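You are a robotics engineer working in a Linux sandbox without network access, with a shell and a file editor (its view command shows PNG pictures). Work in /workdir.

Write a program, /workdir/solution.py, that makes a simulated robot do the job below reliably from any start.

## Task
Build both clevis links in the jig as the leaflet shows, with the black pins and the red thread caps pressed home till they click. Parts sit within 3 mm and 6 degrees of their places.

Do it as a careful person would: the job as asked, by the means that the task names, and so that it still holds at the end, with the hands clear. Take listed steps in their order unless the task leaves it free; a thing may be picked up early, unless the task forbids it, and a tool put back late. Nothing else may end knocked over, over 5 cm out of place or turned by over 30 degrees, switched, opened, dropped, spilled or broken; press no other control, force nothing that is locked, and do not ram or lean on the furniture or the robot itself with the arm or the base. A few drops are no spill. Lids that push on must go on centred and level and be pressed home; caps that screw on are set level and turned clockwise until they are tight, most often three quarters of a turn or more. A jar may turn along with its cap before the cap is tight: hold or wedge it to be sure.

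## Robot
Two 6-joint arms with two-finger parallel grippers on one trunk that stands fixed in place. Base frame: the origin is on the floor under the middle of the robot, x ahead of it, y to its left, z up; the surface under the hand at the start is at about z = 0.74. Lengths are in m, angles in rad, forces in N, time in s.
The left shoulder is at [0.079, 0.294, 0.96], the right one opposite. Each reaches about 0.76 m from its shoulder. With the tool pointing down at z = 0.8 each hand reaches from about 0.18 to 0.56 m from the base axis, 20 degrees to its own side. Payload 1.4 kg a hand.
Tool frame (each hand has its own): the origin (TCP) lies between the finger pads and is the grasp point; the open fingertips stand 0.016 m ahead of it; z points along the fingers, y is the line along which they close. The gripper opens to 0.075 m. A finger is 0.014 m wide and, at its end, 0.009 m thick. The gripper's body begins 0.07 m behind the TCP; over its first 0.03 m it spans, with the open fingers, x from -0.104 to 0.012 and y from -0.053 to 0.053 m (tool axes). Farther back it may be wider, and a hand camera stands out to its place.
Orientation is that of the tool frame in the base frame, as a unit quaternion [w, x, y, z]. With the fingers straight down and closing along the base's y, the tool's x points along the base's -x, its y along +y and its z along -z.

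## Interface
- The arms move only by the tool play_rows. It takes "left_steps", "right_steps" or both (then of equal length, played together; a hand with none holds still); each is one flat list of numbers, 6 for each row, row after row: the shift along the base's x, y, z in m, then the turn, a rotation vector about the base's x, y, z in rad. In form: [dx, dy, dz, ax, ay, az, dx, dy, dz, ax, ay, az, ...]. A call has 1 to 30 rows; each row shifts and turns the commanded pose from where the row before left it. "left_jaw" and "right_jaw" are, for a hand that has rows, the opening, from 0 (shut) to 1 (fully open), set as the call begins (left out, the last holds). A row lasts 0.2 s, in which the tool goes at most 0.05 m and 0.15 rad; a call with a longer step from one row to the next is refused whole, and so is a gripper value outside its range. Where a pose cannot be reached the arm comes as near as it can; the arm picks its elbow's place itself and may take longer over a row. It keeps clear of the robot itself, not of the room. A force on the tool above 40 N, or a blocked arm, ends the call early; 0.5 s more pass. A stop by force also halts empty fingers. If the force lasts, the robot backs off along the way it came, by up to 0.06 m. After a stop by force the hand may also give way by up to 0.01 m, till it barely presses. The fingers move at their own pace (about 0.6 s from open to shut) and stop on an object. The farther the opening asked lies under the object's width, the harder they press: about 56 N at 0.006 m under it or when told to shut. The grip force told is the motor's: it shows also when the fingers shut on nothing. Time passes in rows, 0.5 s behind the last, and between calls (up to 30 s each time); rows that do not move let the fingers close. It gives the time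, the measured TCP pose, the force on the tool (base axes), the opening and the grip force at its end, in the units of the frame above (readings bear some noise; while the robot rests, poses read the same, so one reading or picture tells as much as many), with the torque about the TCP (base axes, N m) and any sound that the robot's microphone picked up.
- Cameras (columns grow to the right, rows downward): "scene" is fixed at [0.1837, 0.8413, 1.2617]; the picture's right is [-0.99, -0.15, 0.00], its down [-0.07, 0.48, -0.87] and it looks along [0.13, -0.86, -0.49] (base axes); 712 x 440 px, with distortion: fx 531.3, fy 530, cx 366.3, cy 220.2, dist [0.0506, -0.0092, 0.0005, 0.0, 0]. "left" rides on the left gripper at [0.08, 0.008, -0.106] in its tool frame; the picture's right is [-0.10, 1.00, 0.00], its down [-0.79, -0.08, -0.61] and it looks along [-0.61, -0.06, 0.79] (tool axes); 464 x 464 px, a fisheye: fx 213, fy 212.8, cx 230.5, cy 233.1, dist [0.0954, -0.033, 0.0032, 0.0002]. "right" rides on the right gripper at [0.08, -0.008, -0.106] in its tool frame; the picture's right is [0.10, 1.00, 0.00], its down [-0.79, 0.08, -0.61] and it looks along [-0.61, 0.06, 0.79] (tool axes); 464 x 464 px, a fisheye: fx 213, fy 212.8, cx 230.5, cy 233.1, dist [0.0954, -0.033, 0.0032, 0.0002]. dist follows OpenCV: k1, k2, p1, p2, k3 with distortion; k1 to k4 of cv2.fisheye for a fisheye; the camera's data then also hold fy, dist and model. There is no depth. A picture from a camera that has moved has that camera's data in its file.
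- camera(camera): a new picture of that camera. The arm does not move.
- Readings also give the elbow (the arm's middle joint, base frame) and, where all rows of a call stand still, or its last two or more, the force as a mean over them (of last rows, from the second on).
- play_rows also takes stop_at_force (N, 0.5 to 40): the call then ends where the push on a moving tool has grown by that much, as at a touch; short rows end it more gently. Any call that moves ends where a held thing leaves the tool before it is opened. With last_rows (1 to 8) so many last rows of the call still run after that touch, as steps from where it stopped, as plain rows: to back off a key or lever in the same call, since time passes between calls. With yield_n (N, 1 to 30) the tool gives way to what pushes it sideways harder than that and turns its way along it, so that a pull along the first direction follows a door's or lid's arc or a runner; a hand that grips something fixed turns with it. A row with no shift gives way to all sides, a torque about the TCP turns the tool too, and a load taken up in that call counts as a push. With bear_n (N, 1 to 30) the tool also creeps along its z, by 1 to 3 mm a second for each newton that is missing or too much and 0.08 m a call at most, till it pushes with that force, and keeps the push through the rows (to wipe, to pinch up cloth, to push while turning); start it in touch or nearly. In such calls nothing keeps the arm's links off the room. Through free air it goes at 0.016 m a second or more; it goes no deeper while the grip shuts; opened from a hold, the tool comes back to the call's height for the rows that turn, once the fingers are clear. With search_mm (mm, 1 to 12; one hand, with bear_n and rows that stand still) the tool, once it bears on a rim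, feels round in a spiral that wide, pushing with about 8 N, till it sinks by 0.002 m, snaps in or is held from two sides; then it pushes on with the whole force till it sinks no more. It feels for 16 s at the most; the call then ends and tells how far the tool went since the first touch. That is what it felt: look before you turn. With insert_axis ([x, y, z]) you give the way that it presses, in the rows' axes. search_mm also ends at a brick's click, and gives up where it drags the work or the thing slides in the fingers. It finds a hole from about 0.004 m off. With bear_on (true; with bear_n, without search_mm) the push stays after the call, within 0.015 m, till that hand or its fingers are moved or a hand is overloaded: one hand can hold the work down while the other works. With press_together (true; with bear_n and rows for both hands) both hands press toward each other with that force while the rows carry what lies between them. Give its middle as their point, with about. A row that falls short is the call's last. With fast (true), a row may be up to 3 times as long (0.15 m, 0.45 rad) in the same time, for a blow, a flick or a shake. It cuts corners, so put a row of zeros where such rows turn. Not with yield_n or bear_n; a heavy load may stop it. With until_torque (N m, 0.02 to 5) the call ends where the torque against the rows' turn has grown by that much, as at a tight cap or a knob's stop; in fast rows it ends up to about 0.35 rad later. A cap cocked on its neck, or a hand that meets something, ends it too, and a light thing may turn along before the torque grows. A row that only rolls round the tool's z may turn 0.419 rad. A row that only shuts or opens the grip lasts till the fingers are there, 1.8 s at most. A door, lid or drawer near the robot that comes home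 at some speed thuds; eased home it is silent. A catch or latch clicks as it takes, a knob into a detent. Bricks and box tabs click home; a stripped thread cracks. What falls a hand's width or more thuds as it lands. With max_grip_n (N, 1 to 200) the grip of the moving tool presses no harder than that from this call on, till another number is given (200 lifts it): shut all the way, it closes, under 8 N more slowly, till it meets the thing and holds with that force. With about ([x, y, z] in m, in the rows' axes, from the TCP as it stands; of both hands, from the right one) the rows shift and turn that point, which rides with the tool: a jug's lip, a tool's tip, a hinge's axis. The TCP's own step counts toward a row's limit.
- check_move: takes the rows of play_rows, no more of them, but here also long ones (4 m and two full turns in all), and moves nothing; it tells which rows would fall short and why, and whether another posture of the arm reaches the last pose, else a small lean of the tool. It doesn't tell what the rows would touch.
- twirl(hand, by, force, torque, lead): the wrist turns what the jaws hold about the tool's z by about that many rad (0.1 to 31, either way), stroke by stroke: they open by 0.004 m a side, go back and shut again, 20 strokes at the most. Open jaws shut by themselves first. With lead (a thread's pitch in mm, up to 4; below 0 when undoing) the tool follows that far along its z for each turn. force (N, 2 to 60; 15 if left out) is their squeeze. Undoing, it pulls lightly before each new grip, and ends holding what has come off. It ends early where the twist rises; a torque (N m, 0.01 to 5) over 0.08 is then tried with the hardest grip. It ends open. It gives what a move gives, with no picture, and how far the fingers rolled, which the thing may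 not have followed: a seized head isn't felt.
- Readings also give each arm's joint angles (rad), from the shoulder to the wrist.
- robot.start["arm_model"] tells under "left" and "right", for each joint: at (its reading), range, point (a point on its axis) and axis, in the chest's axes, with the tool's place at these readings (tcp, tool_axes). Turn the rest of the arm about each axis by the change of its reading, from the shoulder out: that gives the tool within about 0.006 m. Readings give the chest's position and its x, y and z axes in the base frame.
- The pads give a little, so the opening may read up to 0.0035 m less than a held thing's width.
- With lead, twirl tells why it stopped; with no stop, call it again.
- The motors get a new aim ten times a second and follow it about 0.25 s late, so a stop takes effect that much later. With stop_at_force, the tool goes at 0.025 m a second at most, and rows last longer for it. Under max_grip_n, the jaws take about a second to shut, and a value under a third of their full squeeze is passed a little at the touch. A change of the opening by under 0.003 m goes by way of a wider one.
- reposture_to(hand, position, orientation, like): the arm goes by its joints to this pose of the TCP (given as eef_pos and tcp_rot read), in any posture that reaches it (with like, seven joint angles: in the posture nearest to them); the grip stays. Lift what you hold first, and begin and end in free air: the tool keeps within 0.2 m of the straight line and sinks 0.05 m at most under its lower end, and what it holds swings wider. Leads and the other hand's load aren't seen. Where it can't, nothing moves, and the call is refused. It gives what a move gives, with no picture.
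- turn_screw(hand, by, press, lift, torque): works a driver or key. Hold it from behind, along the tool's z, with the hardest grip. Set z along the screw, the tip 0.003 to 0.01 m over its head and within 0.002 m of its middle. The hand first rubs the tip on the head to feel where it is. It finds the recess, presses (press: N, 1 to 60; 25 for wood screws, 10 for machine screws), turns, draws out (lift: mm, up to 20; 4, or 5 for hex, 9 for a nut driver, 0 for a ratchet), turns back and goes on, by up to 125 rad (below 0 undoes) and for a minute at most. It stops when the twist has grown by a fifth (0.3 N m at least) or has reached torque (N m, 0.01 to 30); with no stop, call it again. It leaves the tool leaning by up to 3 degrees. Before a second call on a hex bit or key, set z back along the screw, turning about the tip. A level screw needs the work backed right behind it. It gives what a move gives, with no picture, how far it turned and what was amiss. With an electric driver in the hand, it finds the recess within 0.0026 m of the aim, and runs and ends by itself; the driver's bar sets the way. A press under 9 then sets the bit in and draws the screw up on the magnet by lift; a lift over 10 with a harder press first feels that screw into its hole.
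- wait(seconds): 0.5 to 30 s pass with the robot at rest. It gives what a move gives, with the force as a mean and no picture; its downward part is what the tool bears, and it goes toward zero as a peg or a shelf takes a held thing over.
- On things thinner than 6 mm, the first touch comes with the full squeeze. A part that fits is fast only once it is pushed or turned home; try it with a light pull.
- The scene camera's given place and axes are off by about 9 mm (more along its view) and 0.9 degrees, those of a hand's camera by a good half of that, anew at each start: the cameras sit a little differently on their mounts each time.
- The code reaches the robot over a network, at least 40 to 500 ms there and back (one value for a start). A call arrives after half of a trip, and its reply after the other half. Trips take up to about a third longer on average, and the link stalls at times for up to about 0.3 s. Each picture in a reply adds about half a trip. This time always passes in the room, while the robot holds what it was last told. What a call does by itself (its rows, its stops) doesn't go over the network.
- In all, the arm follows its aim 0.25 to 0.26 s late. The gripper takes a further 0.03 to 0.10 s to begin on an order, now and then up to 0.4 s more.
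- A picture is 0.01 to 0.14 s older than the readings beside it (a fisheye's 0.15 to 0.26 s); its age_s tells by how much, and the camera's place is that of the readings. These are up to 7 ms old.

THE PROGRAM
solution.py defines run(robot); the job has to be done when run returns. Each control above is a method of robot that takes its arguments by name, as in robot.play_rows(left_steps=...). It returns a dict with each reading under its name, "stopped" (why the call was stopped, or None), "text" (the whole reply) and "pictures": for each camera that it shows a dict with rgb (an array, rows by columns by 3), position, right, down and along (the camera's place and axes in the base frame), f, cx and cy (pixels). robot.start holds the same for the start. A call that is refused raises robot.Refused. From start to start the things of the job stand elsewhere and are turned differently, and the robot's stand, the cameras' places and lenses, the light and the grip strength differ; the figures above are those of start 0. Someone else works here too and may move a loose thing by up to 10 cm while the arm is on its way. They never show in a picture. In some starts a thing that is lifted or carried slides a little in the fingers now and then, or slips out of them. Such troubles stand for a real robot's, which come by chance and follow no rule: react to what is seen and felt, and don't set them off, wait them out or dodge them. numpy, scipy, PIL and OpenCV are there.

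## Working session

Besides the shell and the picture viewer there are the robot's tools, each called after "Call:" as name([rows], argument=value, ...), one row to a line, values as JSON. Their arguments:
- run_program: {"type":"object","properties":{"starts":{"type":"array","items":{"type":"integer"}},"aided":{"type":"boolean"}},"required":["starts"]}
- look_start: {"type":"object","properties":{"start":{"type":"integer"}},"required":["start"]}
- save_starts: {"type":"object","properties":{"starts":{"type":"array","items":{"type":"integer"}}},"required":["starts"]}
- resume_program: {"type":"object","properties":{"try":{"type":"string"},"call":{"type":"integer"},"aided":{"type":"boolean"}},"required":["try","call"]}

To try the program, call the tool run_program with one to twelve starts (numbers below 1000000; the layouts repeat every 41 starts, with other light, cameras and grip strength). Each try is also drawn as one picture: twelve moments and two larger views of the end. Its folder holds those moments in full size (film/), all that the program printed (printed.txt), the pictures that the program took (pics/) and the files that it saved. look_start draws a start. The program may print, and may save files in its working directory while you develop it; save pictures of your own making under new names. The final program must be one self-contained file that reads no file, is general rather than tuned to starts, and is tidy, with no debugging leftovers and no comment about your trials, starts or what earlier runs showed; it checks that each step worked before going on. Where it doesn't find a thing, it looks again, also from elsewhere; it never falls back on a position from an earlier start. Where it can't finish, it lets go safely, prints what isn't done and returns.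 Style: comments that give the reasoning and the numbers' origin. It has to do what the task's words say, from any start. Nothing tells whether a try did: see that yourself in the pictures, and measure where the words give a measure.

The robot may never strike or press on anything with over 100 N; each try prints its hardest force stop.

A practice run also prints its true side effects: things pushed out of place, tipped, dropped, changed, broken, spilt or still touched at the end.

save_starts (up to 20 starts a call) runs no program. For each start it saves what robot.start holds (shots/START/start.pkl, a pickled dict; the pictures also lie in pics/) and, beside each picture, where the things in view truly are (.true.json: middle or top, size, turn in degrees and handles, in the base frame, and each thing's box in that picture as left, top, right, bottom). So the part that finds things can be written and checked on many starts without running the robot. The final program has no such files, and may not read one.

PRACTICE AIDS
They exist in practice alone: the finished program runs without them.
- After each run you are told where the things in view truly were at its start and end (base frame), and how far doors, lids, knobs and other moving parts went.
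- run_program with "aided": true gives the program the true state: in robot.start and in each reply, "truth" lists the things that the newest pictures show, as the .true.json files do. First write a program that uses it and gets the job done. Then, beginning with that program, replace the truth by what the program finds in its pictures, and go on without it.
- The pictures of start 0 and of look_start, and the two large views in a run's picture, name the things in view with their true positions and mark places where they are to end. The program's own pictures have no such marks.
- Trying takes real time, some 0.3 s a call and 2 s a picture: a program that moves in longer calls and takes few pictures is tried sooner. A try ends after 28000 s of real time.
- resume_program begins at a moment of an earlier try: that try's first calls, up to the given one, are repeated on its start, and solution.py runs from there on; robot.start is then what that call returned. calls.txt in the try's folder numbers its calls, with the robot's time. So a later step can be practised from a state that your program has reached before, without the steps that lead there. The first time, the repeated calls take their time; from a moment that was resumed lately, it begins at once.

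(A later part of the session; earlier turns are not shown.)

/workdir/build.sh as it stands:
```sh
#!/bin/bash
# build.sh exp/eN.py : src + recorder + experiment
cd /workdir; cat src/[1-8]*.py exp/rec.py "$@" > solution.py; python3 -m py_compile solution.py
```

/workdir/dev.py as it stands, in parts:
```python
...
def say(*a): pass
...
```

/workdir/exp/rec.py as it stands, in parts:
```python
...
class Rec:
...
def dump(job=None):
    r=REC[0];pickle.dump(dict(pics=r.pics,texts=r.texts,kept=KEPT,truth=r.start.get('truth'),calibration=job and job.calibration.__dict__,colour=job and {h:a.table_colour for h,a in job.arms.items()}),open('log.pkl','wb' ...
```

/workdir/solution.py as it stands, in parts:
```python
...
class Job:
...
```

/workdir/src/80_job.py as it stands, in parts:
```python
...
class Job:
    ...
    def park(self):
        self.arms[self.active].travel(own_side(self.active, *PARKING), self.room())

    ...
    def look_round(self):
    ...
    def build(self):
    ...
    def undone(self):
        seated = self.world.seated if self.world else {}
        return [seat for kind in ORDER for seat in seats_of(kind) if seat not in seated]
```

```bash
cd /workdir; cat src/60_plan.py exp/rec.py exp/e9.py lg; cat exp/t22.py; cat v/p1.txt | head -50
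```

```text
# ---------------------------------------------------------------- choosing grips

def skin(shape):
    """Points all over a shape, about 2 mm apart or closer."""
    points = []
    for corners in shape.corners:
        for a, b, c in corners[ConvexHull(corners).simplices]:
            a, b, c = sorted((a, b, c), key=lambda p: np.linalg.norm(p - (a + b + c) / 3))
            n = int(np.linalg.norm(c - a) / 0.002) + 2
            for u in np.linspace(0, 1, n):
                points.extend(np.linspace(a + u * (c - a), b + u * (c - b), int(np.linalg.norm(b - a) * (1 - u) / 0.002) + 2))
    points = np.array(points)
    return points[np.unique(np.rint(points / 0.001), axis=0, return_index=True)[1]]


class Grips:
    """Tool poses G in a part's frame, with the part's width between the pads and how little they are liked."""

    def __init__(self, entries):
        self.G, self.width, self.cost = (np.array(column) for column in zip(*entries))


def grip(point, yaw, roll, tilt, pad, width, cost):
    """The part's point lies at pad = (x, z) in the tool frame; sizes in mm, angles in degrees."""
    R = rot(2, yaw * DEG) @ rot(0, roll * DEG) @ tool_axes(0, tilt * DEG)
    return pose((point - R @ (pad[0], 0, pad[1])) * MM, R), width * MM, cost


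def near_tip(tilt, depth):
    """A spot on the pad that lies about `depth` above its lowest corner when it is tilted so."""
    angle = tilt * DEG
    corner = np.array([6 if tilt > 0 else -5, 16]) if abs(tilt) > 30 else np.array([0.5 + tilt / 30 * 5.5, 16])
    lowest = max(x * np.sin(angle) + 16 * np.cos(angle) for x in (6, -5))
    up = -np.array([np.sin(angle), np.cos(angle)])
    return corner + up * (depth - lowest - corner @ up)


def list_grips(kind):
    tilts = (-25, -15, 0, 10, 20, 30, 38, 45, 50)
    if kind in NESTS:
        eye = NESTS[kind][1]
        for tilt, roll in product(tilts, (0, -7, 7, -13, 13)):
            # Leaning sideways, the pads hold a flat bar by its edges only.
            for x in (0, -eye / 2, eye / 2):
                yield grip((x, 0, 0), 0, roll, tilt, near_tip(tilt, 2.8 - abs(roll) / 6), 17.4, 0.3 * (x != 0) + abs(roll) / 8)
            for yaw, end, shift in product((-35, -25, 25, 35), (1, -1), (0, 3)):
                yield grip((end * eye, 0, 0), yaw, roll, tilt, near_tip(tilt, 2.8 - abs(roll) / 5) + (shift, 0), 25,
                           1 + abs(roll) / 8 + shift / 10)
    elif kind == "fork":
        for tilt, yaw in product(tilts, (0, 180)):
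            yield grip((21, 0, 2), yaw, 0, tilt, near_tip(tilt, 7), 24.6, 0)
            yield grip((21, 0, 0), yaw, 90, tilt, near_tip(tilt, 5), 23.8, 0)
            for roll, x in product(range(-80, 91, 10), (45, 49, 54)):
                yield grip((x, 0, 0), yaw, roll, tilt, near_tip(tilt, 4.5), 11.4, 0.8 + (x - 45) / 40)
    else:
        for tilt in (0, 10, 20, 30, 38, 44, 50, 55, 60, 68, 78, 90, 105, 120, 135, 150, 165, 180):
            for tilt in {tilt, -tilt if 0 < tilt < 180 else tilt}:
                upright = np.clip(tilt, -45, 45)
                if kind == "bush":
                    yield grip((0, 0, 4.3), 0, 0, tilt, near_tip(upright, 3.6) if abs(tilt) < 60 else (0, 12), 19.6, 0)
                    yield grip((0, 0, -2.5), 0, 0, tilt, near_tip(np.clip(wrap((tilt + 180) * DEG) / DEG, -45, 45), 3), 14.4, 1)
                elif kind == "pin":
                    yield grip((0, 0, 17), 0, 0, tilt, near_tip(upright, 4), 18, 0)
                    yield grip((0, 0, 14.5), 0, 0, tilt, (0, 11.5), 18, 0.2)
                else:
                    for z, pad in product((0, 4, 7), ((-1, 11.5), (0, 13))):
                        # Seen along its axis, its distance from the camera does not matter.
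                        askew = abs(np.sin((tilt - 37) * DEG))
                        yield grip((0, 0, z), 0, 0, tilt, pad, 16.3, abs(z - 3) / 30 + (pad[1] - 11.5) / 5 + 2.5 * askew)
        if kind == "cap":
            for roll, tilt in product((90, -90), (0, 20, 40)):
                yield grip((0, 0, 0), 0, roll, tilt, near_tip(tilt, 4.5), 22, 0.5)


def usable_grips(kind):
    """Those grips in which the pads meet the part only where they are meant to."""
    points, kept = skin(SHAPES[kind]), []
    for G, width, cost in list_grips(kind):
        x, y, z = act(inv(G), points).T / MM
        between = (z < 16.5) & (x < 6.8) & (x > -5.8 - (16 - z) * 1.07)
        leaning = abs(G[2, 1]) * 9 if kind in NESTS else 0
        if between.any() and np.abs(y[between]).max() < width / MM / 2 + 0.4 + leaning / 2:
            kept.append((G, width, cost))
    return Grips(kept)


GRIPS = {kind: usable_grips(kind) for kind in SHAPES}
# The turns that leave a part looking the same.
TURNS = {kind: pose(R=rot(0 if kind == "fork" else 2, np.arange(0, 360, 10 if kind in ("bush", "pin", "cap") else 180) * DEG))
         for kind in SHAPES}
HOVER = pose((0, 0, -0.035))        # from here the camera sees a part whole, ahead of the fingertips
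SPARE = 0.008                       # the jaws open this much wider than the part


def pose_costs(calibration, room, hand, T, opening):
    """What speaks against each of these tool poses: infinite where it cannot be had."""
    q, slack = calibration.joints(hand, T)
    slack = np.minimum(slack, 2.75 - q[:, 2])       # folded more, the hand meets its own arm
    cost = np.where(slack > 0.03, 3 * np.maximum(0.3 - slack, 0), np.inf)
    ok = np.isfinite(cost)
    T, q, opening = T[ok], q[ok], opening[ok]
    tips, body = fingers(T, opening), act(T, BODY)
    # The robot's own check goes by its readings; the real hand has to clear the platform too.
    to_robot = np.minimum(gap_to_robot(hand, forward(hand, q), opening), gap_to_robot(hand, T, opening) + 4 * MM) / MM
    tight, near, wide = (room.gap(*pair) / MM for pair in ((room.tight, tips), (room.near, tips), (room.wide, body)))
    to_walls = np.minimum(room.gap(room.walls, body), room.gap(room.walls, tips)) / MM
    cost[ok] += np.where((to_robot > 1) & (tight > 0.3) & (wide > 2), 0, np.inf) + (
        np.clip(1 - to_robot / 10, 0, 1) + np.clip(-near / 4, 0, 0.8) + 0.5 * np.clip(1 - wide / 12, 0, 1)
        + np.clip(-to_walls / 3, 0, 30))
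    return cost


def grip_costs(calibration, room, hand, kind, way, grips, picking):
    """For each grip: the least cost of holding a part along these poses, to be picked up or let go at the
    last one, and the turn of the part that gives it."""
    held = TURNS[kind] @ grips.G[:, None]
    T = way[-1] @ held
    lean, roll = np.arccos(np.clip(-T[..., 2, 2], -1, 1)) / DEG, np.arcsin(np.abs(T[..., 2, 1]).clip(0, 1)) / DEG
    base = np.where(lean < 63, 0.02 * np.maximum(lean - 8, 0) + 0.02 * roll, np.inf)
    worst, shut = np.zeros(base.shape), grips.width[:, None] + np.zeros_like(base)
    poses = [(T, shut + SPARE), (T, shut), (raised(T, 0.02), shut + SPARE * (not picking))]
    for P, opening in poses + ([(T @ HOVER, shut + SPARE)] if picking else [(W @ held, shut) for W in way[:-1]]):
        ok = np.isfinite(base + worst)
        if ok.any():
            worst[ok] = np.maximum(worst[ok], pose_costs(calibration, room, hand, P[ok], opening[ok]))
    return (base + worst).min(1), (base + worst).argmin(1)


def levelled(kind, T):
    """A round part's frame, spun so that its y is level: the listed grips then include level ones."""
    if kind not in ("bush", "pin", "cap"):
        return T
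    y = unit(np.cross(UP, T[:3, 2])) if not is_upright(kind, T) else unit(np.cross(T[:3, 2], (1, 0, 0)))
    return pose(T[:3, 3], np.c_[np.cross(y, T[:3, 2]), y, T[:3, 2]])


# Heights over the plate (mm) of the seated parts' origins, and where a cap's middle lies on its fork.
BAR_HEIGHT, FORK_HEIGHT = SADDLE + 4.5, 11.9
BUSH_HEIGHT, PIN_HEIGHT, CAP_ALONG = SADDLE + 9 - 3.1, 2 * FORK_HEIGHT - 8.2, 48.5
# From the first look down to where it is let go: shifts (mm) of a part from its seat, in its own frame.
APPROACH = {"blue": [(0, 0, 16), (0, 0, 1)], "green": [(0, 0, 16), (0, 0, 1)], "bush": [(0, 0, 16), (0, 0, 4)],
            "fork": [(38, 0, 9), (38, 0, 0), (0, 0, 0)], "pin": [(0, 0, 37), (0, 0, -2)], "cap": [(0, 0, 28), (0, 0, -2.5)]}


def seat_pose(kind, nest, end):
    """Where a part belongs, in the jig's frame; end is +1 or -1 for the two ends of a nest."""
    x, hole, _ = NESTS[nest]
    outward = rot(2, (end or 1) * np.pi / 2)
    if kind == "cap":
        return pose(np.multiply((x, end * (hole + CAP_ALONG), FORK_HEIGHT), MM), outward @ rot(1, np.pi / 2))
    height = {"bush": BUSH_HEIGHT, "fork": FORK_HEIGHT, "pin": PIN_HEIGHT}.get(kind, BAR_HEIGHT)
    return pose(np.multiply((x, end * hole, height), MM), outward)


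class Place:
    """Somewhere to bring a part: its poses on the way in. seat is (kind, nest, end), or None for a put-down."""

    def __init__(self, way, seat=None, cost=0.0):
        self.way, self.seat, self.cost = way, seat, cost


def seat_place(world, seat):
    T = world.calibration.jig() @ seat_pose(*seat)
    return Place([T @ pose(np.multiply(shift, MM)) for shift in APPROACH[seat[0]]], seat)


def stopovers(world, room, kind):
    """Free spots where a part could be put down, in each way it can rest, to be gripped afresh."""
    on_table = cv2.resize(np.uint8(world.table > 0.15), None, fx=5, fy=5, interpolation=cv2.INTER_NEAREST)
    corner = np.rint((np.array([axis[0] for axis in TABLE_AXES]) - MAP_CORNER) / MM)
    on_table = cv2.warpAffine(on_table, np.array([[1, 0, corner[1]], [0, 1, corner[0]]]), MAP_SIZE[::-1])
    free = on_table & (room.tight < TABLE + MM) & (room.walls == 0)
    elbow_room = cv2.distanceTransform(np.uint8(free), cv2.DIST_L2, 3) * MM
    spots, places = grid(np.arange(0.24, 0.6, 0.01), np.arange(-0.36, 0.37, 0.01), TABLE).reshape(-1, 3), []
    for rest, dislike in PUT_DOWN[kind]:
        for yaw in [0] if is_upright(kind, rest) else np.arange(0, 180 if kind in NESTS else 360, 30) * DEG:
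            core = Part(kind, pose(R=rot(2, yaw)) @ rest).core()
            space = elbow_room[tuple(np.moveaxis(cells(spots[:, None] + core), -1, 0))].min(1)
            for wish in ((0.42, 0), (0.38, 0.22), (0.38, -0.22), (0.5, 0.05)):
                merit = np.minimum(space, 0.045) * 5 - np.linalg.norm(spots[:, :2] - wish, axis=1) - 9 * (space < 0.028)
                T = pose(spots[merit.argmax()], rot(2, yaw)) @ rest
                if merit.max() > -1 and not any(np.abs(T - place.way[-1]).max() < 0.03 for place in places):
                    places.append(Place([raised(T, 0.015), T], cost=dislike))
    if kind == "cap" and world.rack is not None:
        for cradle, turn in product(CRADLES, (0, np.pi)):
            T = world.rack @ cradle @ pose(R=rot(0, turn))
            if room.tight[tuple(cells(T[:3, 3]))] < T[2, 3]:
                places.append(Place([raised(T, 0.015), levelled(kind, T)], cost=2.5))
    return places


# How a part may be put down, and the cost of that: round things may roll off, a standing pin may topple.
PUT_DOWN = {"blue": [(resting(4.5), 2)], "green": [(resting(4.5), 2)], "fork": [(resting(11.9), 2)],
            "bush": [(resting(5.5), 2), (resting(9.6, 85), 5)], "pin": [(resting(21.5), 4), (resting(7.6, 82), 4)],
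            "cap": [(resting(11), 4), (resting(11, 180), 4), (resting(8.2, 90), 5)]}


CHANCE = np.random.default_rng(0)


class Planner:
    """Finds the hand and grip that bring a part to its seat, if need be by way of one or two put-downs."""

    def __init__(self, world, kind):
        self.world, self.kind, self.grips, self.room = world, kind, GRIPS[kind], world.room()

    def costs(self, way, picking, room=None):
        """Costs and turns, each by hand and grip."""
        both = [grip_costs(self.world.calibration, room or self.room, hand, self.kind, way, self.grips, picking)
                for hand in HANDS]
        return np.array([cost for cost, _ in both]), np.array([turn for _, turn in both])

    def onward(self, places, goal_costs, room):
        """For each stopover, the cost of getting from there to the goal."""
        take = np.array([self.costs(place.way[-1:], True, room)[0] for place in places]) + self.grips.cost
        put = np.array([self.costs(place.way, False, room)[0] for place in places])
        direct = (take + goal_costs).min((1, 2)) + [place.cost for place in places]
        twice = (take + (put + direct[:, None, None]).min(0)).min((1, 2)) + [place.cost for place in places]
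        return np.minimum(direct, twice), put

    def choose(self, parts, seats, active):
        """The next move: (part, hand, grip pose in the room, width, place), or None if there is none."""
        for part in parts:
            part.T = levelled(self.kind, part.T)
        goals = [seat_place(self.world, seat) for seat in seats]
        rooms = [self.world.room(part) for part in parts]
        takes = [self.costs([part.T], True, room) for part, room in zip(parts, rooms)]
        extra = self.grips.cost + np.array([[0.3 * (hand != active)] for hand in HANDS])
        # After failures chance has a say, so that the same grip is not tried over and over.
        takes = [(cost + extra + min(part.failures, 3) * CHANCE.random(cost.shape), turn)
                 for part, (cost, turn) in zip(parts, takes)]
        puts = [self.costs(goal.way, False)[0] for goal in goals]
        table = np.array([[(take + put).min() for put in puts] for take, _ in takes])
        worth = np.minimum(table, 9) + [[min(take.min(), 30) / 10 + 2 * part.failures] for part, (take, _) in zip(parts, takes)]
        for i, k in sorted(zip(*linear_sum_assignment(worth)), key=lambda pair: worth[pair]):
            (take, turn), total, place = takes[i], takes[i][0] + puts[k], goals[k]
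            if total.min() > 5 and np.isfinite(take.min()):
                places = stopovers(self.world, rooms[i], self.kind)
                for stop, rest, put in zip(places, *self.onward(places, puts[k], rooms[i])):
                    if (take + put + rest).min() < total.min():
                        total, place = take + put + rest, stop
            h, j = np.unravel_index(total.argmin(), total.shape)
            if np.isfinite(total[h, j]):
                G = TURNS[self.kind][turn[h, j]] @ self.grips.G[j]
                last = grip_costs(self.world.calibration, rooms[i], HANDS[h], self.kind, place.way,
                                  Grips([(G, self.grips.width[j], 0)]), False)[1][0]
                return Move(parts[i], HANDS[h], G, self.grips.width[j], place, last, goals[k], total[h, j])


class Move:
    """G is the tool's pose in the part's frame; place is where it goes now, goal its seat."""

    def __init__(self, part, hand, G, width, place, turn, goal, cost):
        self.part, self.hand, self.G, self.width = part, hand, G, width
        self.place, self.turn, self.goal, self.cost = place, turn, goal, cost
import pickle,time,traceback
np.set_printoptions(precision=2,suppress=True,linewidth=200)
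def fmt(x): return np.r_[x[:3]*1000,np.degrees(x[3:])]
def ypr(T):
    R=T[:3,:3];y=R[:,1];yaw=np.arctan2(-y[0],y[1]);M=rot(2,-yaw)@R;roll=np.arctan2(M[2,1],M[1,1]);M=rot(0,-roll)@M
    return '%d/%d/%d'%tuple(np.round(np.degrees([yaw,roll,np.arctan2(M[0,2],-M[2,2])])))
REC=[None];LOG=[];KEPT=[]
def say(*a):
    r=REC[0];line='%4d %4.0f '%(r.calls,r.last.get('time',0))+' '.join(('%.2f'%x if isinstance(x,float) else ' '.join(str(x).split())) for x in a)
    with open('log.txt','a') as f: f.write(line+'\n')
def keep(view,shape,T,tag,screens=()):
    name=[k for k,s in dict(SHAPES,jig=JIG,rack=RACK).items() if s is shape][0]
    KEPT.append(dict(call=REC[0].pics[-1]['call'],tag=tag,name=name,T=T,cam=view.T,tool=view.tool,uv=Outline(view,shape,T,[view.gripper,*screens]).uv.astype(np.float32)))
class Rec:
    def __init__(s,r): s.r=r;s.start=r.start;s.pics=[];s.tag='';s.last=r.start;s.calls=0;s.Refused=r.Refused;s.texts=[];REC[0]=s;s.keys=set(r.start)
    def play_rows(s,**k):
        s.calls+=1;s.last=r=s.r.play_rows(**k);s.texts.append((s.calls,s.tag,k,r['text']))
        extra=[l for l in r['text'].split('\n') if not l.startswith(('time','left_','right_','chest','left joints','right joints'))]
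        if extra: say('   TEXT',extra)
        return r
    def check_move(s,**k): s.calls+=1;return s.r.check_move(**k)
    def camera(s,camera):
        s.calls+=1;r=s.r.camera(camera=camera);p=dict(r['pictures'][camera]);p.pop('rgb')
        s.pics.append(dict(call=s.calls,pic=p,hand=camera,tag=s.tag,truth=r.get('truth'),read={k:v for k,v in s.last.items() if k not in('pictures','truth','text')}));return r
def dump(job=None):
    r=REC[0];pickle.dump(dict(pics=r.pics,texts=r.texts,kept=KEPT,truth=r.start.get('truth'),calibration=job and job.calibration.__dict__,colour=job and {h:a.table_colour for h,a in job.arms.items()}),open('log.pkl','wb'))
def run(robot):
    robot=Rec(robot);job=Job(robot);t0=time.time()
    try:
        job.look_round();say('found',[p.kind for p in job.world.loose])
        for kind in ('blue','bush','fork','pin','cap'):
            seat=(kind,'blue',0 if kind=='blue' else -1)
            while seat not in job.world.seated: job.step(kind,[seat])
    except Exception as e: say(traceback.format_exc()[-600:]);print(repr(e)[:200])
    dump(job);print('wall',time.time()-t0)
#!/bin/bash
# lg run start [from to] [pattern to drop]
awk -v a=${3:-0} -v b=${4:-99999} '$1>=a && $1<=b' /workdir/runs/$(printf %03d $1)_start$2/log.txt | grep -v -E "${5:- (held|jig|base|settle|carry|hover|width) }" | cut -c1-${W:-150}
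import time;t0=time.time()
exec(open('/workdir/dev.py').read());print('load',time.time()-t0,{k:len(g.G) for k,g in GRIPS.items()})
def ypr(T):
    R=T[:3,:3];y=R[:,1];yaw=np.arctan2(-y[0],y[1]);M=rot(2,-yaw)@R;roll=np.arctan2(M[2,1],M[1,1]);M=rot(0,-roll)@M
    return '%d/%d/%d'%tuple(np.round(np.degrees([yaw,roll,np.arctan2(M[0,2],-M[2,2])])))
def dry(W,verbose=3.6):
    active='left';out=[];tot=0
    for kind in ('blue','green','bush','fork','pin','cap'):
        seats=[(kind,kind,0)] if kind in NESTS else [(kind,n,e) for n in NESTS for e in(1,-1)]
        for it in range(12):
            parts=[p for p in W.loose if p.kind==kind]
            if not seats or not parts: break
            m=Planner(W,kind).choose(parts,seats,active)
            if m is None: out.append(f'{kind} FAIL {[p.T[:3,3].round(2).tolist() for p in parts]} {seats}');break
            active=m.hand;g=Grips([(m.G,m.width,0)]);c,t=grip_costs(W.calibration,W.room(m.part),m.hand,kind,m.place.way,g,False);T=m.place.way[-1]@TURNS[kind][t[0]]@m.G;tot+=1
            if m.cost>verbose: out.append(f'{kind}{m.goal.seat[1][0]}{m.goal.seat[2]:+d} {m.hand[0]} {m.cost:.1f} w{m.width*1e3:.0f} {m.part.T[0,3]:.2f},{m.part.T[1,3]:.2f} {ypr(m.part.T@m.G)}>{ypr(T)}'+('' if m.place.seat else ' via %.2f,%.2f,%.3f'%tuple(m.place.way[-1][:3,3])))
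            if m.place.seat: W.loose.remove(m.part);m.part.T=seat_pose(*m.place.seat);W.seated[m.place.seat]=m.part;seats.remove(m.place.seat)
            else: m.part.T=m.place.way[-1]
    return tot,out
if __name__=='__main__':
  WW=pickle.load(open('/workdir/exp/worlds.pkl','rb'))
  for st in map(int,sys.argv[1:]):
    W=WW[st];t0=time.time();n,out=dry(W);print(st,'jig',W.calibration.x[48:50],n,'moves %.0fs'%(time.time()-t0));print(*['    '+o for o in out],sep='\n')
```

```bash
cd /workdir; cat dev.py exp/t26.py; ls runs | tr '\n' ' '; ls exp | tr '\n' ' '; ps aux | grep python | head
```

```text
import json,pickle,glob,sys,os,time
for _f in sorted(glob.glob('/workdir/src/[1-8]*.py')): exec(compile(open(_f).read(),_f,'exec'))
np.set_printoptions(precision=2,suppress=True,linewidth=170)
def load(i): return pickle.load(open(f'/workdir/shots/{i}/start.pkl','rb'))
def truth(i):
    out=[]
    for c in ('scene','left','right'):
        for t in json.load(open(f'/workdir/shots/{i}/pics/000_{c}.true.json'))['things']:
            if not any(t['name']==o['name'] and t['centre']==o['centre'] for o in out): out.append(t)
    return out
def sheet(ims,cols,out='/workdir/v/a.png',scale=1,labels=None):
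    ims=[np.clip(i,0,255).astype(np.uint8) for i in ims]
    ims=[np.dstack([i]*3) if i.ndim==2 else i for i in ims]
    ims=[cv2.resize(i,None,fx=scale,fy=scale,interpolation=cv2.INTER_CUBIC if scale>1 else cv2.INTER_AREA) if scale!=1 else i.copy() for i in ims]
    H=max(i.shape[0] for i in ims);W=max(i.shape[1] for i in ims)
    ims=[cv2.copyMakeBorder(i,0,H-i.shape[0],0,W-i.shape[1],cv2.BORDER_CONSTANT) for i in ims]
    if labels is not None:
        for i,l in zip(ims,labels): cv2.putText(i,str(l),(3,14),0,.45,(0,0,0),3);cv2.putText(i,str(l),(3,14),0,.45,(255,255,0),1)
    while len(ims)%cols: ims.append(np.zeros_like(ims[0]))
    cv2.imwrite(out,np.vstack([np.hstack(ims[i:i+cols]) for i in range(0,len(ims),cols)])[:,:,::-1])
def rundir(n): return glob.glob(f'/workdir/runs/{n:03d}_*')[0]
def runlog(n): return pickle.load(open(rundir(n)+'/log.pkl','rb'))
def gam(im,g=.7): return (255*(np.clip(im,0,255)/255.)**g).astype(np.uint8)
def overlay(v,items,scale=3,crop=None,g=.7):
    if crop is None: crop=(0,0,464,464)
    x,y,w,h=crop
    M=np.array([[scale,0,(.5-x)*scale-.5],[0,scale,(.5-y)*scale-.5]],float)
    im=cv2.warpAffine(gam(v.rgb,g),M,(int(w*scale),int(h*scale)),flags=cv2.INTER_CUBIC)
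    for uv,col in items:
        for p in uv: cv2.circle(im,tuple(np.round((M@np.r_[p,1])*16).astype(int)),12,col,-1,cv2.LINE_AA,4)
    return im
def show(v,shape,T,size=300,screens=(),pad=1.4,col=(255,0,255),extra=()):
    uv=Outline(v,shape,T,screens).uv
    if len(uv)==0: uv=v.project(T[:3,3])[None]
    c=(uv.min(0)+uv.max(0))/2;w=max(np.ptp(uv,axis=0).max()*pad,30)
    return overlay(v,[(uv,col)]+list(extra),size/w,(c[0]-w/2,c[1]-w/2,w,w))
def q2R(q): return Rotation.from_quat([q[1],q[2],q[3],q[0]]).as_matrix()
def toolT(d,h): return pose(d[h+'_eef_pos'],q2R(d[h+'_tcp_rot']))
def fmt(x): return np.r_[x[:3]*1000,np.degrees(x[3:])]
def pics(n,start):
    L=pickle.load(open(glob.glob(f'/workdir/runs/{n:03d}_start{start}')[0]+'/log.pkl','rb'));V=[]
    for d in L['pics']:
        v=View(d['pic']);v.hand=h=d['hand'];v.tag=d['tag'];v.q=inverse(h,toolT(d['read'],h))[0];v.width=d['read'][h+'_gripper_width'];v.truth=d['truth'];V.append(v)
    return V,L['truth']
KN=dict(steel='fork',bronze='bush',black='pin',red='cap',blue='blue',green='green')
def kindof(t): return KN.get(t['name'].split()[0])
def truepose(t):
    y=t['yaw']*DEG;n=t['name'].split()[0];c=np.array(t['centre'])
    if n=='steel': return pose(c,rot(2,y))@pose((-.0225,0,0))
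    if n=='red': return pose(c,rot(2,y)@rot(0,np.pi/2))
    return pose(c,rot(2,y))
def data(name='data12'):
    D=pickle.load(open(f'/workdir/exp/{name}.pkl','rb'))
    for st,(V,tr,C) in D.items():
        W=[]
        for v in V:
            w=View.__new__(View);w.__dict__.update(v.__dict__);w.rgb=v.rgb.astype(np.float32);w.cache={};place_view(C,w);W.append(w)
        yield st,W,tr,C
def mosaic(V,W,step=3):
    P=grid(MAP_CORNER[0]+np.arange(0,760,step)*MM,MAP_CORNER[1]+np.arange(0,1280,step)*MM,TABLE);M0=[plain_sight(v) for v in V]
    im=np.dstack([top_view(V,[v.rgb[...,c].copy() for v in V],M0,P) for c in range(3)]);R=W.room()
    im[cv2.Canny((W.walls[::step,::step]>0).astype(np.uint8)*255,50,100)>0]=(255,0,0);im[cv2.Canny((R.near[::step,::step]>.741).astype(np.uint8)*255,50,100)>0]=(255,0,255);return im[::-1,::-1]
def say(*a): pass
def keep(*a): pass
from PIL import Image
class Run:
    def __init__(s,n,st):
        s.dir=f'/workdir/runs/{n:03d}_start{st}';s.L=pickle.load(open(s.dir+'/log.pkl','rb'));s.pics={p['call']:p for p in s.L['pics']};s.kept=s.L['kept']
        s.files=sorted((f for f in glob.glob(s.dir+'/pics/*.png') if not os.path.basename(f).startswith('000_')),key=lambda f:int(os.path.basename(f).split('_')[0]))
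    def view(s,call,balance=True):
        d=s.pics[call];h=d['hand'];f=s.files[sorted(s.pics).index(call)]
        v=View(dict(d['pic'],rgb=np.array(Image.open(f).convert('RGB'))));v.hand=h;v.q=inverse(h,toolT(d['read'],h))[0];v.width=d['read'][h+'_gripper_width'];v.truth=d['truth'];v.call=call
        if balance and s.L['colour'][h] is not None: v.balance(s.L['colour'][h])
        k=[k for k in s.kept if k['call']==call]
        if k: v.T,v.tool=k[-1]['cam'],k[-1]['tool'];v.gripper=gripper(v.width),v.tool,2*MM
        else: C=Calibration();C.__dict__.update(s.L['calibration']);place_view(C,v)
        return v
    def shift(s): return int(os.path.basename(s.files[0]).split('_')[0])-min(s.pics)
    def pic(s,call,size=400,w=120,marks=True,c=None):
        v=s.view(call);col=dict(held=(255,0,255),jig=(0,255,255),base=(255,255,0),seated=(0,255,0),hover=(255,0,255))
        K=[k for k in s.kept if k['call']==call];main=[k for k in K if k['tag'] in('held','seated','hover') and len(k['uv'])]
        if c is None: c=v.project(main[-1]['T'][:3,3]) if main else v.project(act(v.tool,(0,0,.02)))
        im=overlay(v,[(k['uv'],col.get(k['tag'],(255,128,0))) for k in K if marks],size/w,(c[0]-w/2,c[1]-w/2,w,w))
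        cv2.putText(im,str(call),(3,14),0,.45,(0,0,0),3);cv2.putText(im,str(call),(3,14),0,.45,(255,255,0),1);return im
def scatter(x,y,xr,yr,cols=None,size=240,step=5):
    im=np.full((size,size,3),255,np.uint8);f=lambda a,b:(int((a+xr)/2/xr*(size-1)),int((yr-b)/2/yr*(size-1)))
    for g in np.arange(-100*step,100*step,step): c=(120,)*3 if g==0 else (220,)*3;cv2.line(im,f(g,-yr),f(g,yr),c);cv2.line(im,f(-xr,g),f(xr,g),c)
    for i,(a,b) in enumerate(zip(x,y)): cv2.circle(im,f(np.clip(a,-xr,xr),np.clip(b,-yr,yr)),2,(0,0,255) if cols is None else cols[i],-1)
    return cv2.copyMakeBorder(im,1,1,1,1,cv2.BORDER_CONSTANT)
exec(open('/workdir/dev.py').read())
def centre(name,T): return act(T,(.0225,0,0)) if name=='fork' else T[:3,3]
def jig_true(R):
    b=[t for p in R.pics.values() for t in p['truth'] if kindof(t) in NESTS and abs(t['centre'][2]-.763)<6e-4 and abs(abs(t['yaw'])-90)<2]
    c=np.median([np.array(t['centre'])-(NESTS[kindof(t)][0]*MM,0,0) for t in b],0);return pose((c[0],c[1],.752))
def errors(R):
    J=jig_true(R);out={}
    for call,p in R.pics.items():
        K={k['tag']:k for k in R.kept if k['call']==call}
        if 'jig' not in K: continue
        for tag in('held','base','seated'):
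            if tag not in K: continue
            k=K[tag];c=act(J@inv(K['jig']['T']),centre(k['name'],k['T']));tr=[t['centre'] for t in p['truth'] if kindof(t)==k['name']]
            if tr:
                d=min((c-t for t in tr),key=np.linalg.norm)/MM
                if np.linalg.norm(d)<15: out.setdefault((tag,k['name']),[]).append(np.r_[d,d@k['tool'][:3,:3]])
    return J,out
if __name__=='__main__':
  for st in sys.argv[2:]:
    R=Run(int(sys.argv[1]),int(st));J,out=errors(R);print(st,J[:3,3],R.L['calibration']['x'][48:])
    for k,d in out.items(): print('  ',k,len(d),'base',np.mean(d,0)[:3].round(1),'tool',np.mean(d,0)[3:].round(1),'sd',np.std(d,0)[:3].round(1))
agent     4472  0.0  0.0   4320  2680 ?        S    10:12   0:00 grep python
```

View /workdir/start0/pics/000_scene.png

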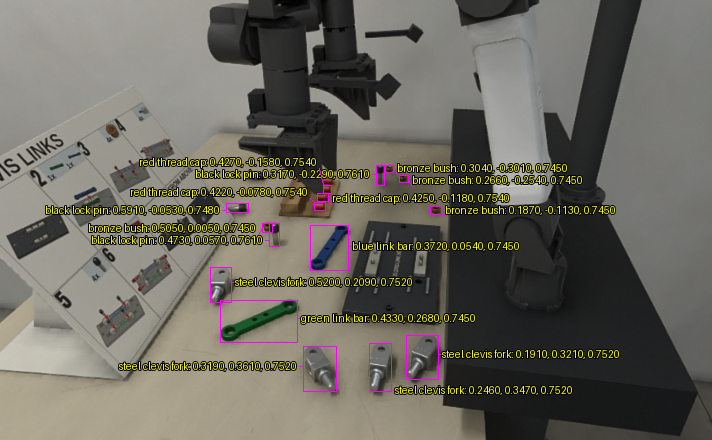

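```bash
cd /workdir; pkill -f t22.py; sed -i 's/np.sin((tilt - 37) \* DEG)/np.sin((tilt + 37) * DEG)/' src/60_plan.py
cat > exp/e10.py <<'E'
def run(robot):
    robot=Rec(robot);job=Job(robot);t0=time.time()
    try:
        job.look_round()
        job.build()
        job.park()
    except Exception as e: say(traceback.format_exc()[-900:]);print(repr(e)[:200])
    say('UNDONE',job.undone())
    dump(job);print('undone',len(job.undone()),'wall %.0f'%(time.time()-t0))
E
export OMP_NUM_THREADS=1; (timeout 500 python3 -u exp/t22.py 3 7 > v/p1.txt 2>&1 &); timeout 500 python3 -u exp/t22.py 12 20; cat v/p1.txt
```

```text
load 2.9166741371154785 {'blue': 527, 'green': 518, 'bush': 47, 'fork': 666, 'pin': 68, 'cap': 210}
12 jig [ 0.3  -0.05] 21 moves 61s
    ping-1 r 5.6 w18 0.51,-0.35 4/0/-1>-90/0/8 via 0.34,-0.26,0.748
    capb+1 r 8.2 w22 0.41,-0.35 -90/0/0>90/0/0 via 0.42,0.00,0.748
    capg+1 r 8.2 w22 0.41,-0.27 -90/0/0>90/0/0 via 0.42,0.00,0.748
20 jig [0.39 0.05] 18 moves 12s

load 2.9753870964050293 {'blue': 527, 'green': 518, 'bush': 47, 'fork': 666, 'pin': 68, 'cap': 210}
3 jig [0.39 0.05] 18 moves 11s

7 jig [ 0.36 -0.01] 20 moves 45s
    capg+1 r 8.2 w22 0.49,-0.23 90/0/0>-90/0/0 via 0.38,-0.22,0.748
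    capb+1 r 8.2 w22 0.49,-0.31 90/0/0>60/0/0 via 0.38,-0.22,0.748
```

```bash
cd /workdir; ./build.sh exp/e10.py
```

```text
(no output)
```

Call:
run_program(starts=[3,7,12,20,4,8], aided=true)

```text
start 3: the program ran to its end; ended at 2556 s after 1338 calls; force stops 2, the hardest at 40 N; side effects: link cap4 is still touched; picture: runs/014_start3/film.png
truly, at the start (base frame, m): blue link bar middle [0.537, 0.057, 0.745], turned -58.0 degrees; bronze bush middle [0.439, -0.2, 0.745], turned 27.0 degrees; steel clevis fork middle [0.332, 0.321, 0.752], turned 69.0 degrees; bronze bush middle [0.646, -0.042, 0.745], turned 75.0 degrees; steel clevis fork middle [0.402, 0.312, 0.752], turned 109.0 degrees; green link bar middle [0.636, 0.068, 0.745], turned -90.0 degrees; bronze bush middle [0.435, -0.15, 0.745], turned -61.0 degrees; steel clevis fork middle [0.464, 0.301, 0.752], turned 105.0 degrees; bronze bush middle [0.349, -0.205, 0.745], turned -5.0 degrees; steel clevis fork middle [0.592, 0.235, 0.752], turned 89.0 degrees; black lock pin middle [0.555, -0.065, 0.761], turned -19.0 degrees; red thread cap middle [0.5, -0.13, 0.754], turned -91.0 degrees; black lock pin middle [0.757, -0.221, 0.761], turned 70.0 degrees; red thread cap middle [0.499, -0.17, 0.754], turned -91.0 degrees; black lock pin middle [0.427, -0.3, 0.761], turned 176.0 degrees; red thread cap middle [0.498, -0.21, 0.754], turned -91.0 degrees
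truly, at the end (base frame, m): blue link bar middle [0.444, 0.055, 0.777], turned -98.0 degrees; bronze bush middle [0.355, 0.003, 0.764], turned -18.0 degrees; steel clevis fork middle [0.355, 0.121, 0.764], turned 90.0 degrees; bronze bush middle [0.699, -0.051, 0.745], turned -29.0 degrees; steel clevis fork middle [0.355, -0.021, 0.764], turned -89.0 degrees; green link bar middle [0.355, 0.05, 0.763], turned -90.0 degrees; bronze bush middle [0.436, -0.004, 0.77], turned 179.0 degrees; steel clevis fork middle [0.435, -0.026, 0.766], turned -90.0 degrees; steel clevis fork middle [0.592, 0.235, 0.752], turned 89.0 degrees; black lock pin middle [0.355, 0.002, 0.768], turned -104.0 degrees; red thread cap middle [0.508, -0.121, 0.762], turned 166.0 degrees; black lock pin middle [0.771, -0.216, 0.748], turned 101.0 degrees; red thread cap middle [0.544, -0.136, 0.76], turned 150.0 degrees; black lock pin middle [0.436, -0.004, 0.774], turned 79.0 degrees; red thread cap middle [0.385, -0.273, 0.748], turned -128.0 degrees; black lock pin middle [0.355, 0.098, 0.768], turned -2.0 degrees
Trouble('the right arm was stopped: stopped in row 22 (right hand): the force on the tool passed its limit at 40 N (the readings are from after the stop); the commanded pose is now the measured one')
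undone 7 wall 3999

start 7: the program ran to its end; ended at 857 s after 449 calls; force stops 0; side effects: none; picture: runs/014_start7/film.png
truly, at the start (base frame, m): blue link bar middle [0.5, -0.053, 0.745], turned -87.0 degrees; bronze bush middle [0.373, -0.239, 0.745], turned -162.0 degrees; steel clevis fork middle [0.251, 0.204, 0.752], turned 99.0 degrees; bronze bush middle [0.484, -0.391, 0.745], turned -144.0 degrees; steel clevis fork middle [0.487, 0.121, 0.752], turned 76.0 degrees; green link bar middle [0.555, 0.222, 0.745], turned -93.0 degrees; bronze bush middle [0.548, 0.083, 0.745], turned 111.0 degrees; steel clevis fork middle [0.311, 0.278, 0.752], turned 79.0 degrees; bronze bush middle [0.53, -0.36, 0.745], turned 52.0 degrees; steel clevis fork middle [0.42, 0.311, 0.752], turned 55.0 degrees; black lock pin middle [0.321, -0.37, 0.761], turned -62.0 degrees; red thread cap middle [0.487, -0.18, 0.754], turned -90.0 degrees; black lock pin middle [0.301, -0.186, 0.761], turned -24.0 degrees; red thread cap middle [0.487, -0.22, 0.754], turned -90.0 degrees; black lock pin middle [0.563, 0.002, 0.761], turned 105.0 degrees; red thread cap middle [0.487, -0.26, 0.754], turned -90.0 degrees
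truly, at the end (base frame, m): blue link bar middle [0.385, 0.0, 0.763], turned -90.0 degrees; bronze bush middle [0.305, -0.048, 0.764], turned -163.0 degrees; steel clevis fork middle [0.305, 0.07, 0.764], turned 90.0 degrees; bronze bush middle [0.385, 0.059, 0.764], turned -6.0 degrees; steel clevis fork middle [0.385, 0.082, 0.764], turned 90.0 degrees; green link bar middle [0.305, 0.0, 0.763], turned 90.0 degrees; bronze bush middle [0.305, 0.047, 0.764], turned -126.0 degrees; steel clevis fork middle [0.311, 0.278, 0.752], turned 79.0 degrees; bronze bush middle [0.53, -0.36, 0.745], turned 52.0 degrees; steel clevis fork middle [0.305, -0.071, 0.764], turned -94.0 degrees; black lock pin middle [0.305, 0.048, 0.768], turned 29.0 degrees; red thread cap middle [0.487, -0.18, 0.754], turned -90.0 degrees; black lock pin middle [0.385, 0.06, 0.768], turned 175.0 degrees; red thread cap middle [0.305, 0.098, 0.764], turned 180.0 degrees; black lock pin middle [0.563, 0.002, 0.761], turned 105.0 degrees; red thread cap middle [0.304, -0.099, 0.764], turned -1.0 degrees
undone 5 wall 1267

start 12: the program ran to its end; ended at 344 s after 209 calls; force stops 0; side effects: none; picture: runs/014_start12/film.png
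truly, at the start (base frame, m): blue link bar middle [0.409, -0.112, 0.745], turned -118.0 degrees; bronze bush middle [0.192, -0.123, 0.745], turned -82.0 degrees; steel clevis fork middle [0.269, 0.184, 0.752], turned 78.0 degrees; bronze bush middle [0.21, -0.286, 0.745], turned -51.0 degrees; steel clevis fork middle [0.336, 0.17, 0.752], turned 102.0 degrees; green link bar middle [0.433, 0.08, 0.745], turned 132.0 degrees; bronze bush middle [0.515, -0.422, 0.745], turned 80.0 degrees; steel clevis fork middle [0.418, 0.197, 0.752], turned 81.0 degrees; bronze bush middle [0.357, -0.347, 0.745], turned 170.0 degrees; steel clevis fork middle [0.474, 0.237, 0.752], turned 95.0 degrees; black lock pin middle [0.257, -0.283, 0.761], turned -85.0 degrees; red thread cap middle [0.413, -0.223, 0.754], turned -90.0 degrees; black lock pin middle [0.509, -0.347, 0.75], turned 91.0 degrees; red thread cap middle [0.413, -0.263, 0.754], turned -90.0 degrees; black lock pin middle [0.242, -0.405, 0.761], turned 12.0 degrees; red thread cap middle [0.413, -0.303, 0.754], turned -90.0 degrees
truly, at the end (base frame, m): blue link bar middle [0.335, -0.05, 0.763], turned -91.0 degrees; bronze bush middle [0.193, -0.124, 0.745], turned -78.0 degrees; steel clevis fork middle [0.269, 0.184, 0.752], turned 78.0 degrees; bronze bush middle [0.334, -0.11, 0.764], turned -71.0 degrees; steel clevis fork middle [0.336, 0.17, 0.752], turned 102.0 degrees; green link bar middle [0.255, -0.05, 0.763], turned 89.0 degrees; bronze bush middle [0.335, 0.009, 0.764], turned 162.0 degrees; steel clevis fork middle [0.418, 0.197, 0.752], turned 81.0 degrees; bronze bush middle [0.256, -0.002, 0.764], turned -91.0 degrees; steel clevis fork middle [0.474, 0.237, 0.752], turned 95.0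 degrees; black lock pin middle [0.261, -0.266, 0.748], turned -47.0 degrees; red thread cap middle [0.413, -0.223, 0.754], turned -90.0 degrees; black lock pin middle [0.509, -0.347, 0.75], turned 91.0 degrees; red thread cap middle [0.413, -0.263, 0.754], turned -90.0 degrees; black lock pin middle [0.242, -0.405, 0.761], turned 12.0 degrees; red thread cap middle [0.413, -0.303, 0.754], turned -90.0 degrees
Trouble('the right arm was stopped: time: 343.6\nleft_eef_pos: [0.2819, 0.3353, 1.0753]\nleft_tcp_rot: [0.195, -0.051, 0.979, 0.025]\nleft_force: [-0.9, 0.3, 0.5]\nleft_moment: [0.0, -0.03, 0.05]\nlef
undone 13 wall 567

start 20: the program ran to its end; ended at 101 s after 57 calls; force stops 0; side effects: none; picture: runs/014_start20/film.png
truly, at the start (base frame, m): blue link bar middle [0.451, 0.407, 0.745], turned 20.0 degrees; bronze bush middle [0.553, -0.3, 0.745], turned -39.0 degrees; steel clevis fork middle [0.351, 0.291, 0.752], turned 111.0 degrees; bronze bush middle [0.373, -0.272, 0.745], turned 176.0 degrees; steel clevis fork middle [0.438, 0.274, 0.752], turned 92.0 degrees; green link bar middle [0.634, 0.012, 0.745], turned 91.0 degrees; bronze bush middle [0.664, -0.221, 0.745], turned 132.0 degrees; steel clevis fork middle [0.499, 0.26, 0.752], turned 82.0 degrees; bronze bush middle [0.438, -0.249, 0.745], turned 163.0 degrees; steel clevis fork middle [0.58, 0.198, 0.752], turned 84.0 degrees; black lock pin middle [0.552, 0.123, 0.761], turned 20.0 degrees; red thread cap middle [0.552, -0.108, 0.754], turned -97.0 degrees; black lock pin middle [0.4, -0.176, 0.761], turned 83.0 degrees; red thread cap middle [0.547, -0.148, 0.754], turned -97.0 degrees; black lock pin middle [0.648, -0.035, 0.754], turned -91.0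 degrees; red thread cap middle [0.542, -0.187, 0.754], turned -97.0 degrees
truly, at the end (base frame, m): blue link bar middle [0.435, 0.05, 0.763], turned -90.0 degrees; bronze bush middle [0.553, -0.3, 0.745], turned -39.0 degrees; steel clevis fork middle [0.351, 0.291, 0.752], turned 111.0 degrees; bronze bush middle [0.373, -0.272, 0.745], turned 176.0 degrees; steel clevis fork middle [0.438, 0.274, 0.752], turned 92.0 degrees; green link bar middle [0.63, 0.015, 0.745], turned 91.0 degrees; bronze bush middle [0.664, -0.221, 0.745], turned 132.0 degrees; steel clevis fork middle [0.499, 0.26, 0.752], turned 82.0 degrees; bronze bush middle [0.438, -0.249, 0.745], turned 163.0 degrees; steel clevis fork middle [0.58, 0.198, 0.752], turned 84.0 degrees; black lock pin middle [0.552, 0.123, 0.761], turned 20.0 degrees; red thread cap middle [0.552, -0.108, 0.754], turned -97.0 degrees; black lock pin middle [0.4, -0.176, 0.761], turned 83.0 degrees; red thread cap middle [0.547, -0.148, 0.754], turned -97.0 degrees; black lock pin middle [0.646, -0.033, 0.754], turned -94.0 degrees; red thread cap middle [0.542, -0.187, 0.754], turned -97.0 degrees
Trouble('the left arm was stopped: stopped in row 1 (left hand): the held thing left the tool; the commanded pose is now the measured one')
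undone 17 wall 183

start 4: the program ran to its end; ended at 1533 s after 673 calls; force stops 2, the hardest at 40 N; side effects: link fork2 is still touched; link fork4 is still touched; picture: runs/014_start4/film.png
truly, at the start (base frame, m): blue link bar middle [0.553, 0.014, 0.745], turned 89.0 degrees; bronze bush middle [0.506, -0.006, 0.745], turned -47.0 degrees; steel clevis fork middle [0.316, 0.271, 0.752], turned 83.0 degrees; bronze bush middle [0.731, -0.31, 0.745], turned 47.0 degrees; steel clevis fork middle [0.435, 0.273, 0.752], turned 111.0 degrees; green link bar middle [0.563, 0.171, 0.745], turned 178.0 degrees; bronze bush middle [0.323, -0.172, 0.745], turned 65.0 degrees; steel clevis fork middle [0.492, 0.245, 0.752], turned 86.0 degrees; bronze bush middle [0.292, -0.125, 0.745], turned 28.0 degrees; steel clevis fork middle [0.589, 0.279, 0.752], turned 48.0 degrees; black lock pin middle [0.664, 0.248, 0.761], turned 101.0 degrees; red thread cap middle [0.504, -0.125, 0.754], turned -80.0 degrees; black lock pin middle [0.613, 0.128, 0.761], turned 39.0 degrees; red thread cap middle [0.512, -0.164, 0.754], turned -80.0 degrees; black lock pin middle [0.629, -0.02, 0.761], turned -141.0 degrees; red thread cap middle [0.519, -0.204, 0.754], turned -80.0 degrees
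truly, at the end (base frame, m): blue link bar middle [0.435, 0.05, 0.763], turned -91.0 degrees; bronze bush middle [0.353, 0.002, 0.764], turned -129.0 degrees; steel clevis fork middle [0.346, -0.196, 0.752], turned 64.0 degrees; bronze bush middle [0.757, -0.301, 0.745], turned -74.0 degrees; steel clevis fork middle [0.355, 0.119, 0.764], turned -90.0 degrees; green link bar middle [0.355, 0.05, 0.763], turned 87.0 degrees; bronze bush middle [0.357, 0.097, 0.764], turned -129.0 degrees; steel clevis fork middle [0.435, 0.131, 0.764], turned 90.0 degrees; bronze bush middle [0.436, 0.11, 0.764], turned 131.0 degrees; steel clevis fork middle [0.318, 0.123, 0.776], turned -6.0 degrees; black lock pin middle [0.664, 0.248, 0.761], turned 101.0 degrees; red thread cap middle [0.504, -0.125, 0.754], turned -80.0 degrees; black lock pin middle [0.613, 0.128, 0.761], turned 39.0 degrees; red thread cap middle [0.512, -0.164, 0.754], turned -80.0 degrees; black lock pin middle [0.629, -0.02, 0.761], turned -141.0 degrees; red thread cap middle [0.519, -0.204, 0.754], turned -80.0 degrees
Trouble('the left arm was stopped: stopped in row 9 (left hand): the force on the tool passed its limit at 40 N (the readings are from after the stop); the commanded pose is now the measured one')
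undone 11 wall 2236

start 8: the program ran to its end; ended at 1593 s after 873 calls; force stops 0; side effects: none; picture: runs/014_start8/film.png
truly, at the start (base frame, m): blue link bar middle [0.252, -0.092, 0.745], turned -43.0 degrees; bronze bush middle [0.484, -0.011, 0.745], turned -100.0 degrees; steel clevis fork middle [0.265, 0.357, 0.752], turned 101.0 degrees; bronze bush middle [0.379, -0.13, 0.745], turned -15.0 degrees; steel clevis fork middle [0.442, 0.225, 0.752], turned 62.0 degrees; green link bar middle [0.475, 0.36, 0.745], turned -84.0 degrees; bronze bush middle [0.563, 0.072, 0.745], turned 45.0 degrees; steel clevis fork middle [0.363, 0.317, 0.752], turned 102.0 degrees; bronze bush middle [0.463, -0.306, 0.745], turned -145.0 degrees; steel clevis fork middle [0.365, 0.41, 0.752], turned 94.0 degrees; black lock pin middle [0.544, -0.252, 0.761], turned 46.0 degrees; red thread cap middle [0.457, -0.068, 0.754], turned -92.0 degrees; black lock pin middle [0.498, 0.051, 0.761], turned 49.0 degrees; red thread cap middle [0.455, -0.108, 0.754], turned -92.0 degrees; black lock pin middle [0.37, -0.31, 0.761], turned 141.0 degrees; red thread cap middle [0.453, -0.148, 0.754], turned -92.0 degrees
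truly, at the end (base frame, m): blue link bar middle [0.335, 0.1, 0.763], turned -90.0 degrees; steel clevis fork middle [0.335, 0.017, 0.764], turned -90.0 degrees; steel clevis fork middle [0.335, 0.182, 0.764], turned 90.0 degrees; green link bar middle [0.255, 0.1, 0.763], turned 90.0 degrees; steel clevis fork middle [0.255, 0.169, 0.764], turned 90.0 degrees; steel clevis fork middle [0.255, 0.03, 0.764], turned -88.0 degrees; black lock pin middle [0.335, 0.04, 0.768], turned -46.0 degrees; red thread cap middle [0.336, 0.211, 0.764], turned 180.0 degrees; black lock pin middle [0.518, 0.051, 0.748], turned 82.0 degrees; red thread cap middle [0.335, -0.011, 0.764], turned 0.0 degrees; black lock pin middle [0.255, 0.052, 0.768], turned 132.0 degrees; red thread cap middle [0.424, -0.005, 0.748], turned 121.0 degrees; black lock pin middle [0.335, 0.16, 0.768], turned 116.0 degrees; red thread cap middle [0.452, -0.188, 0.754], turned -92.0 degrees; wooden pin board middle [0.482, -0.129, 0.755], turned -92.0 degrees
undone 4 wall 2199
```

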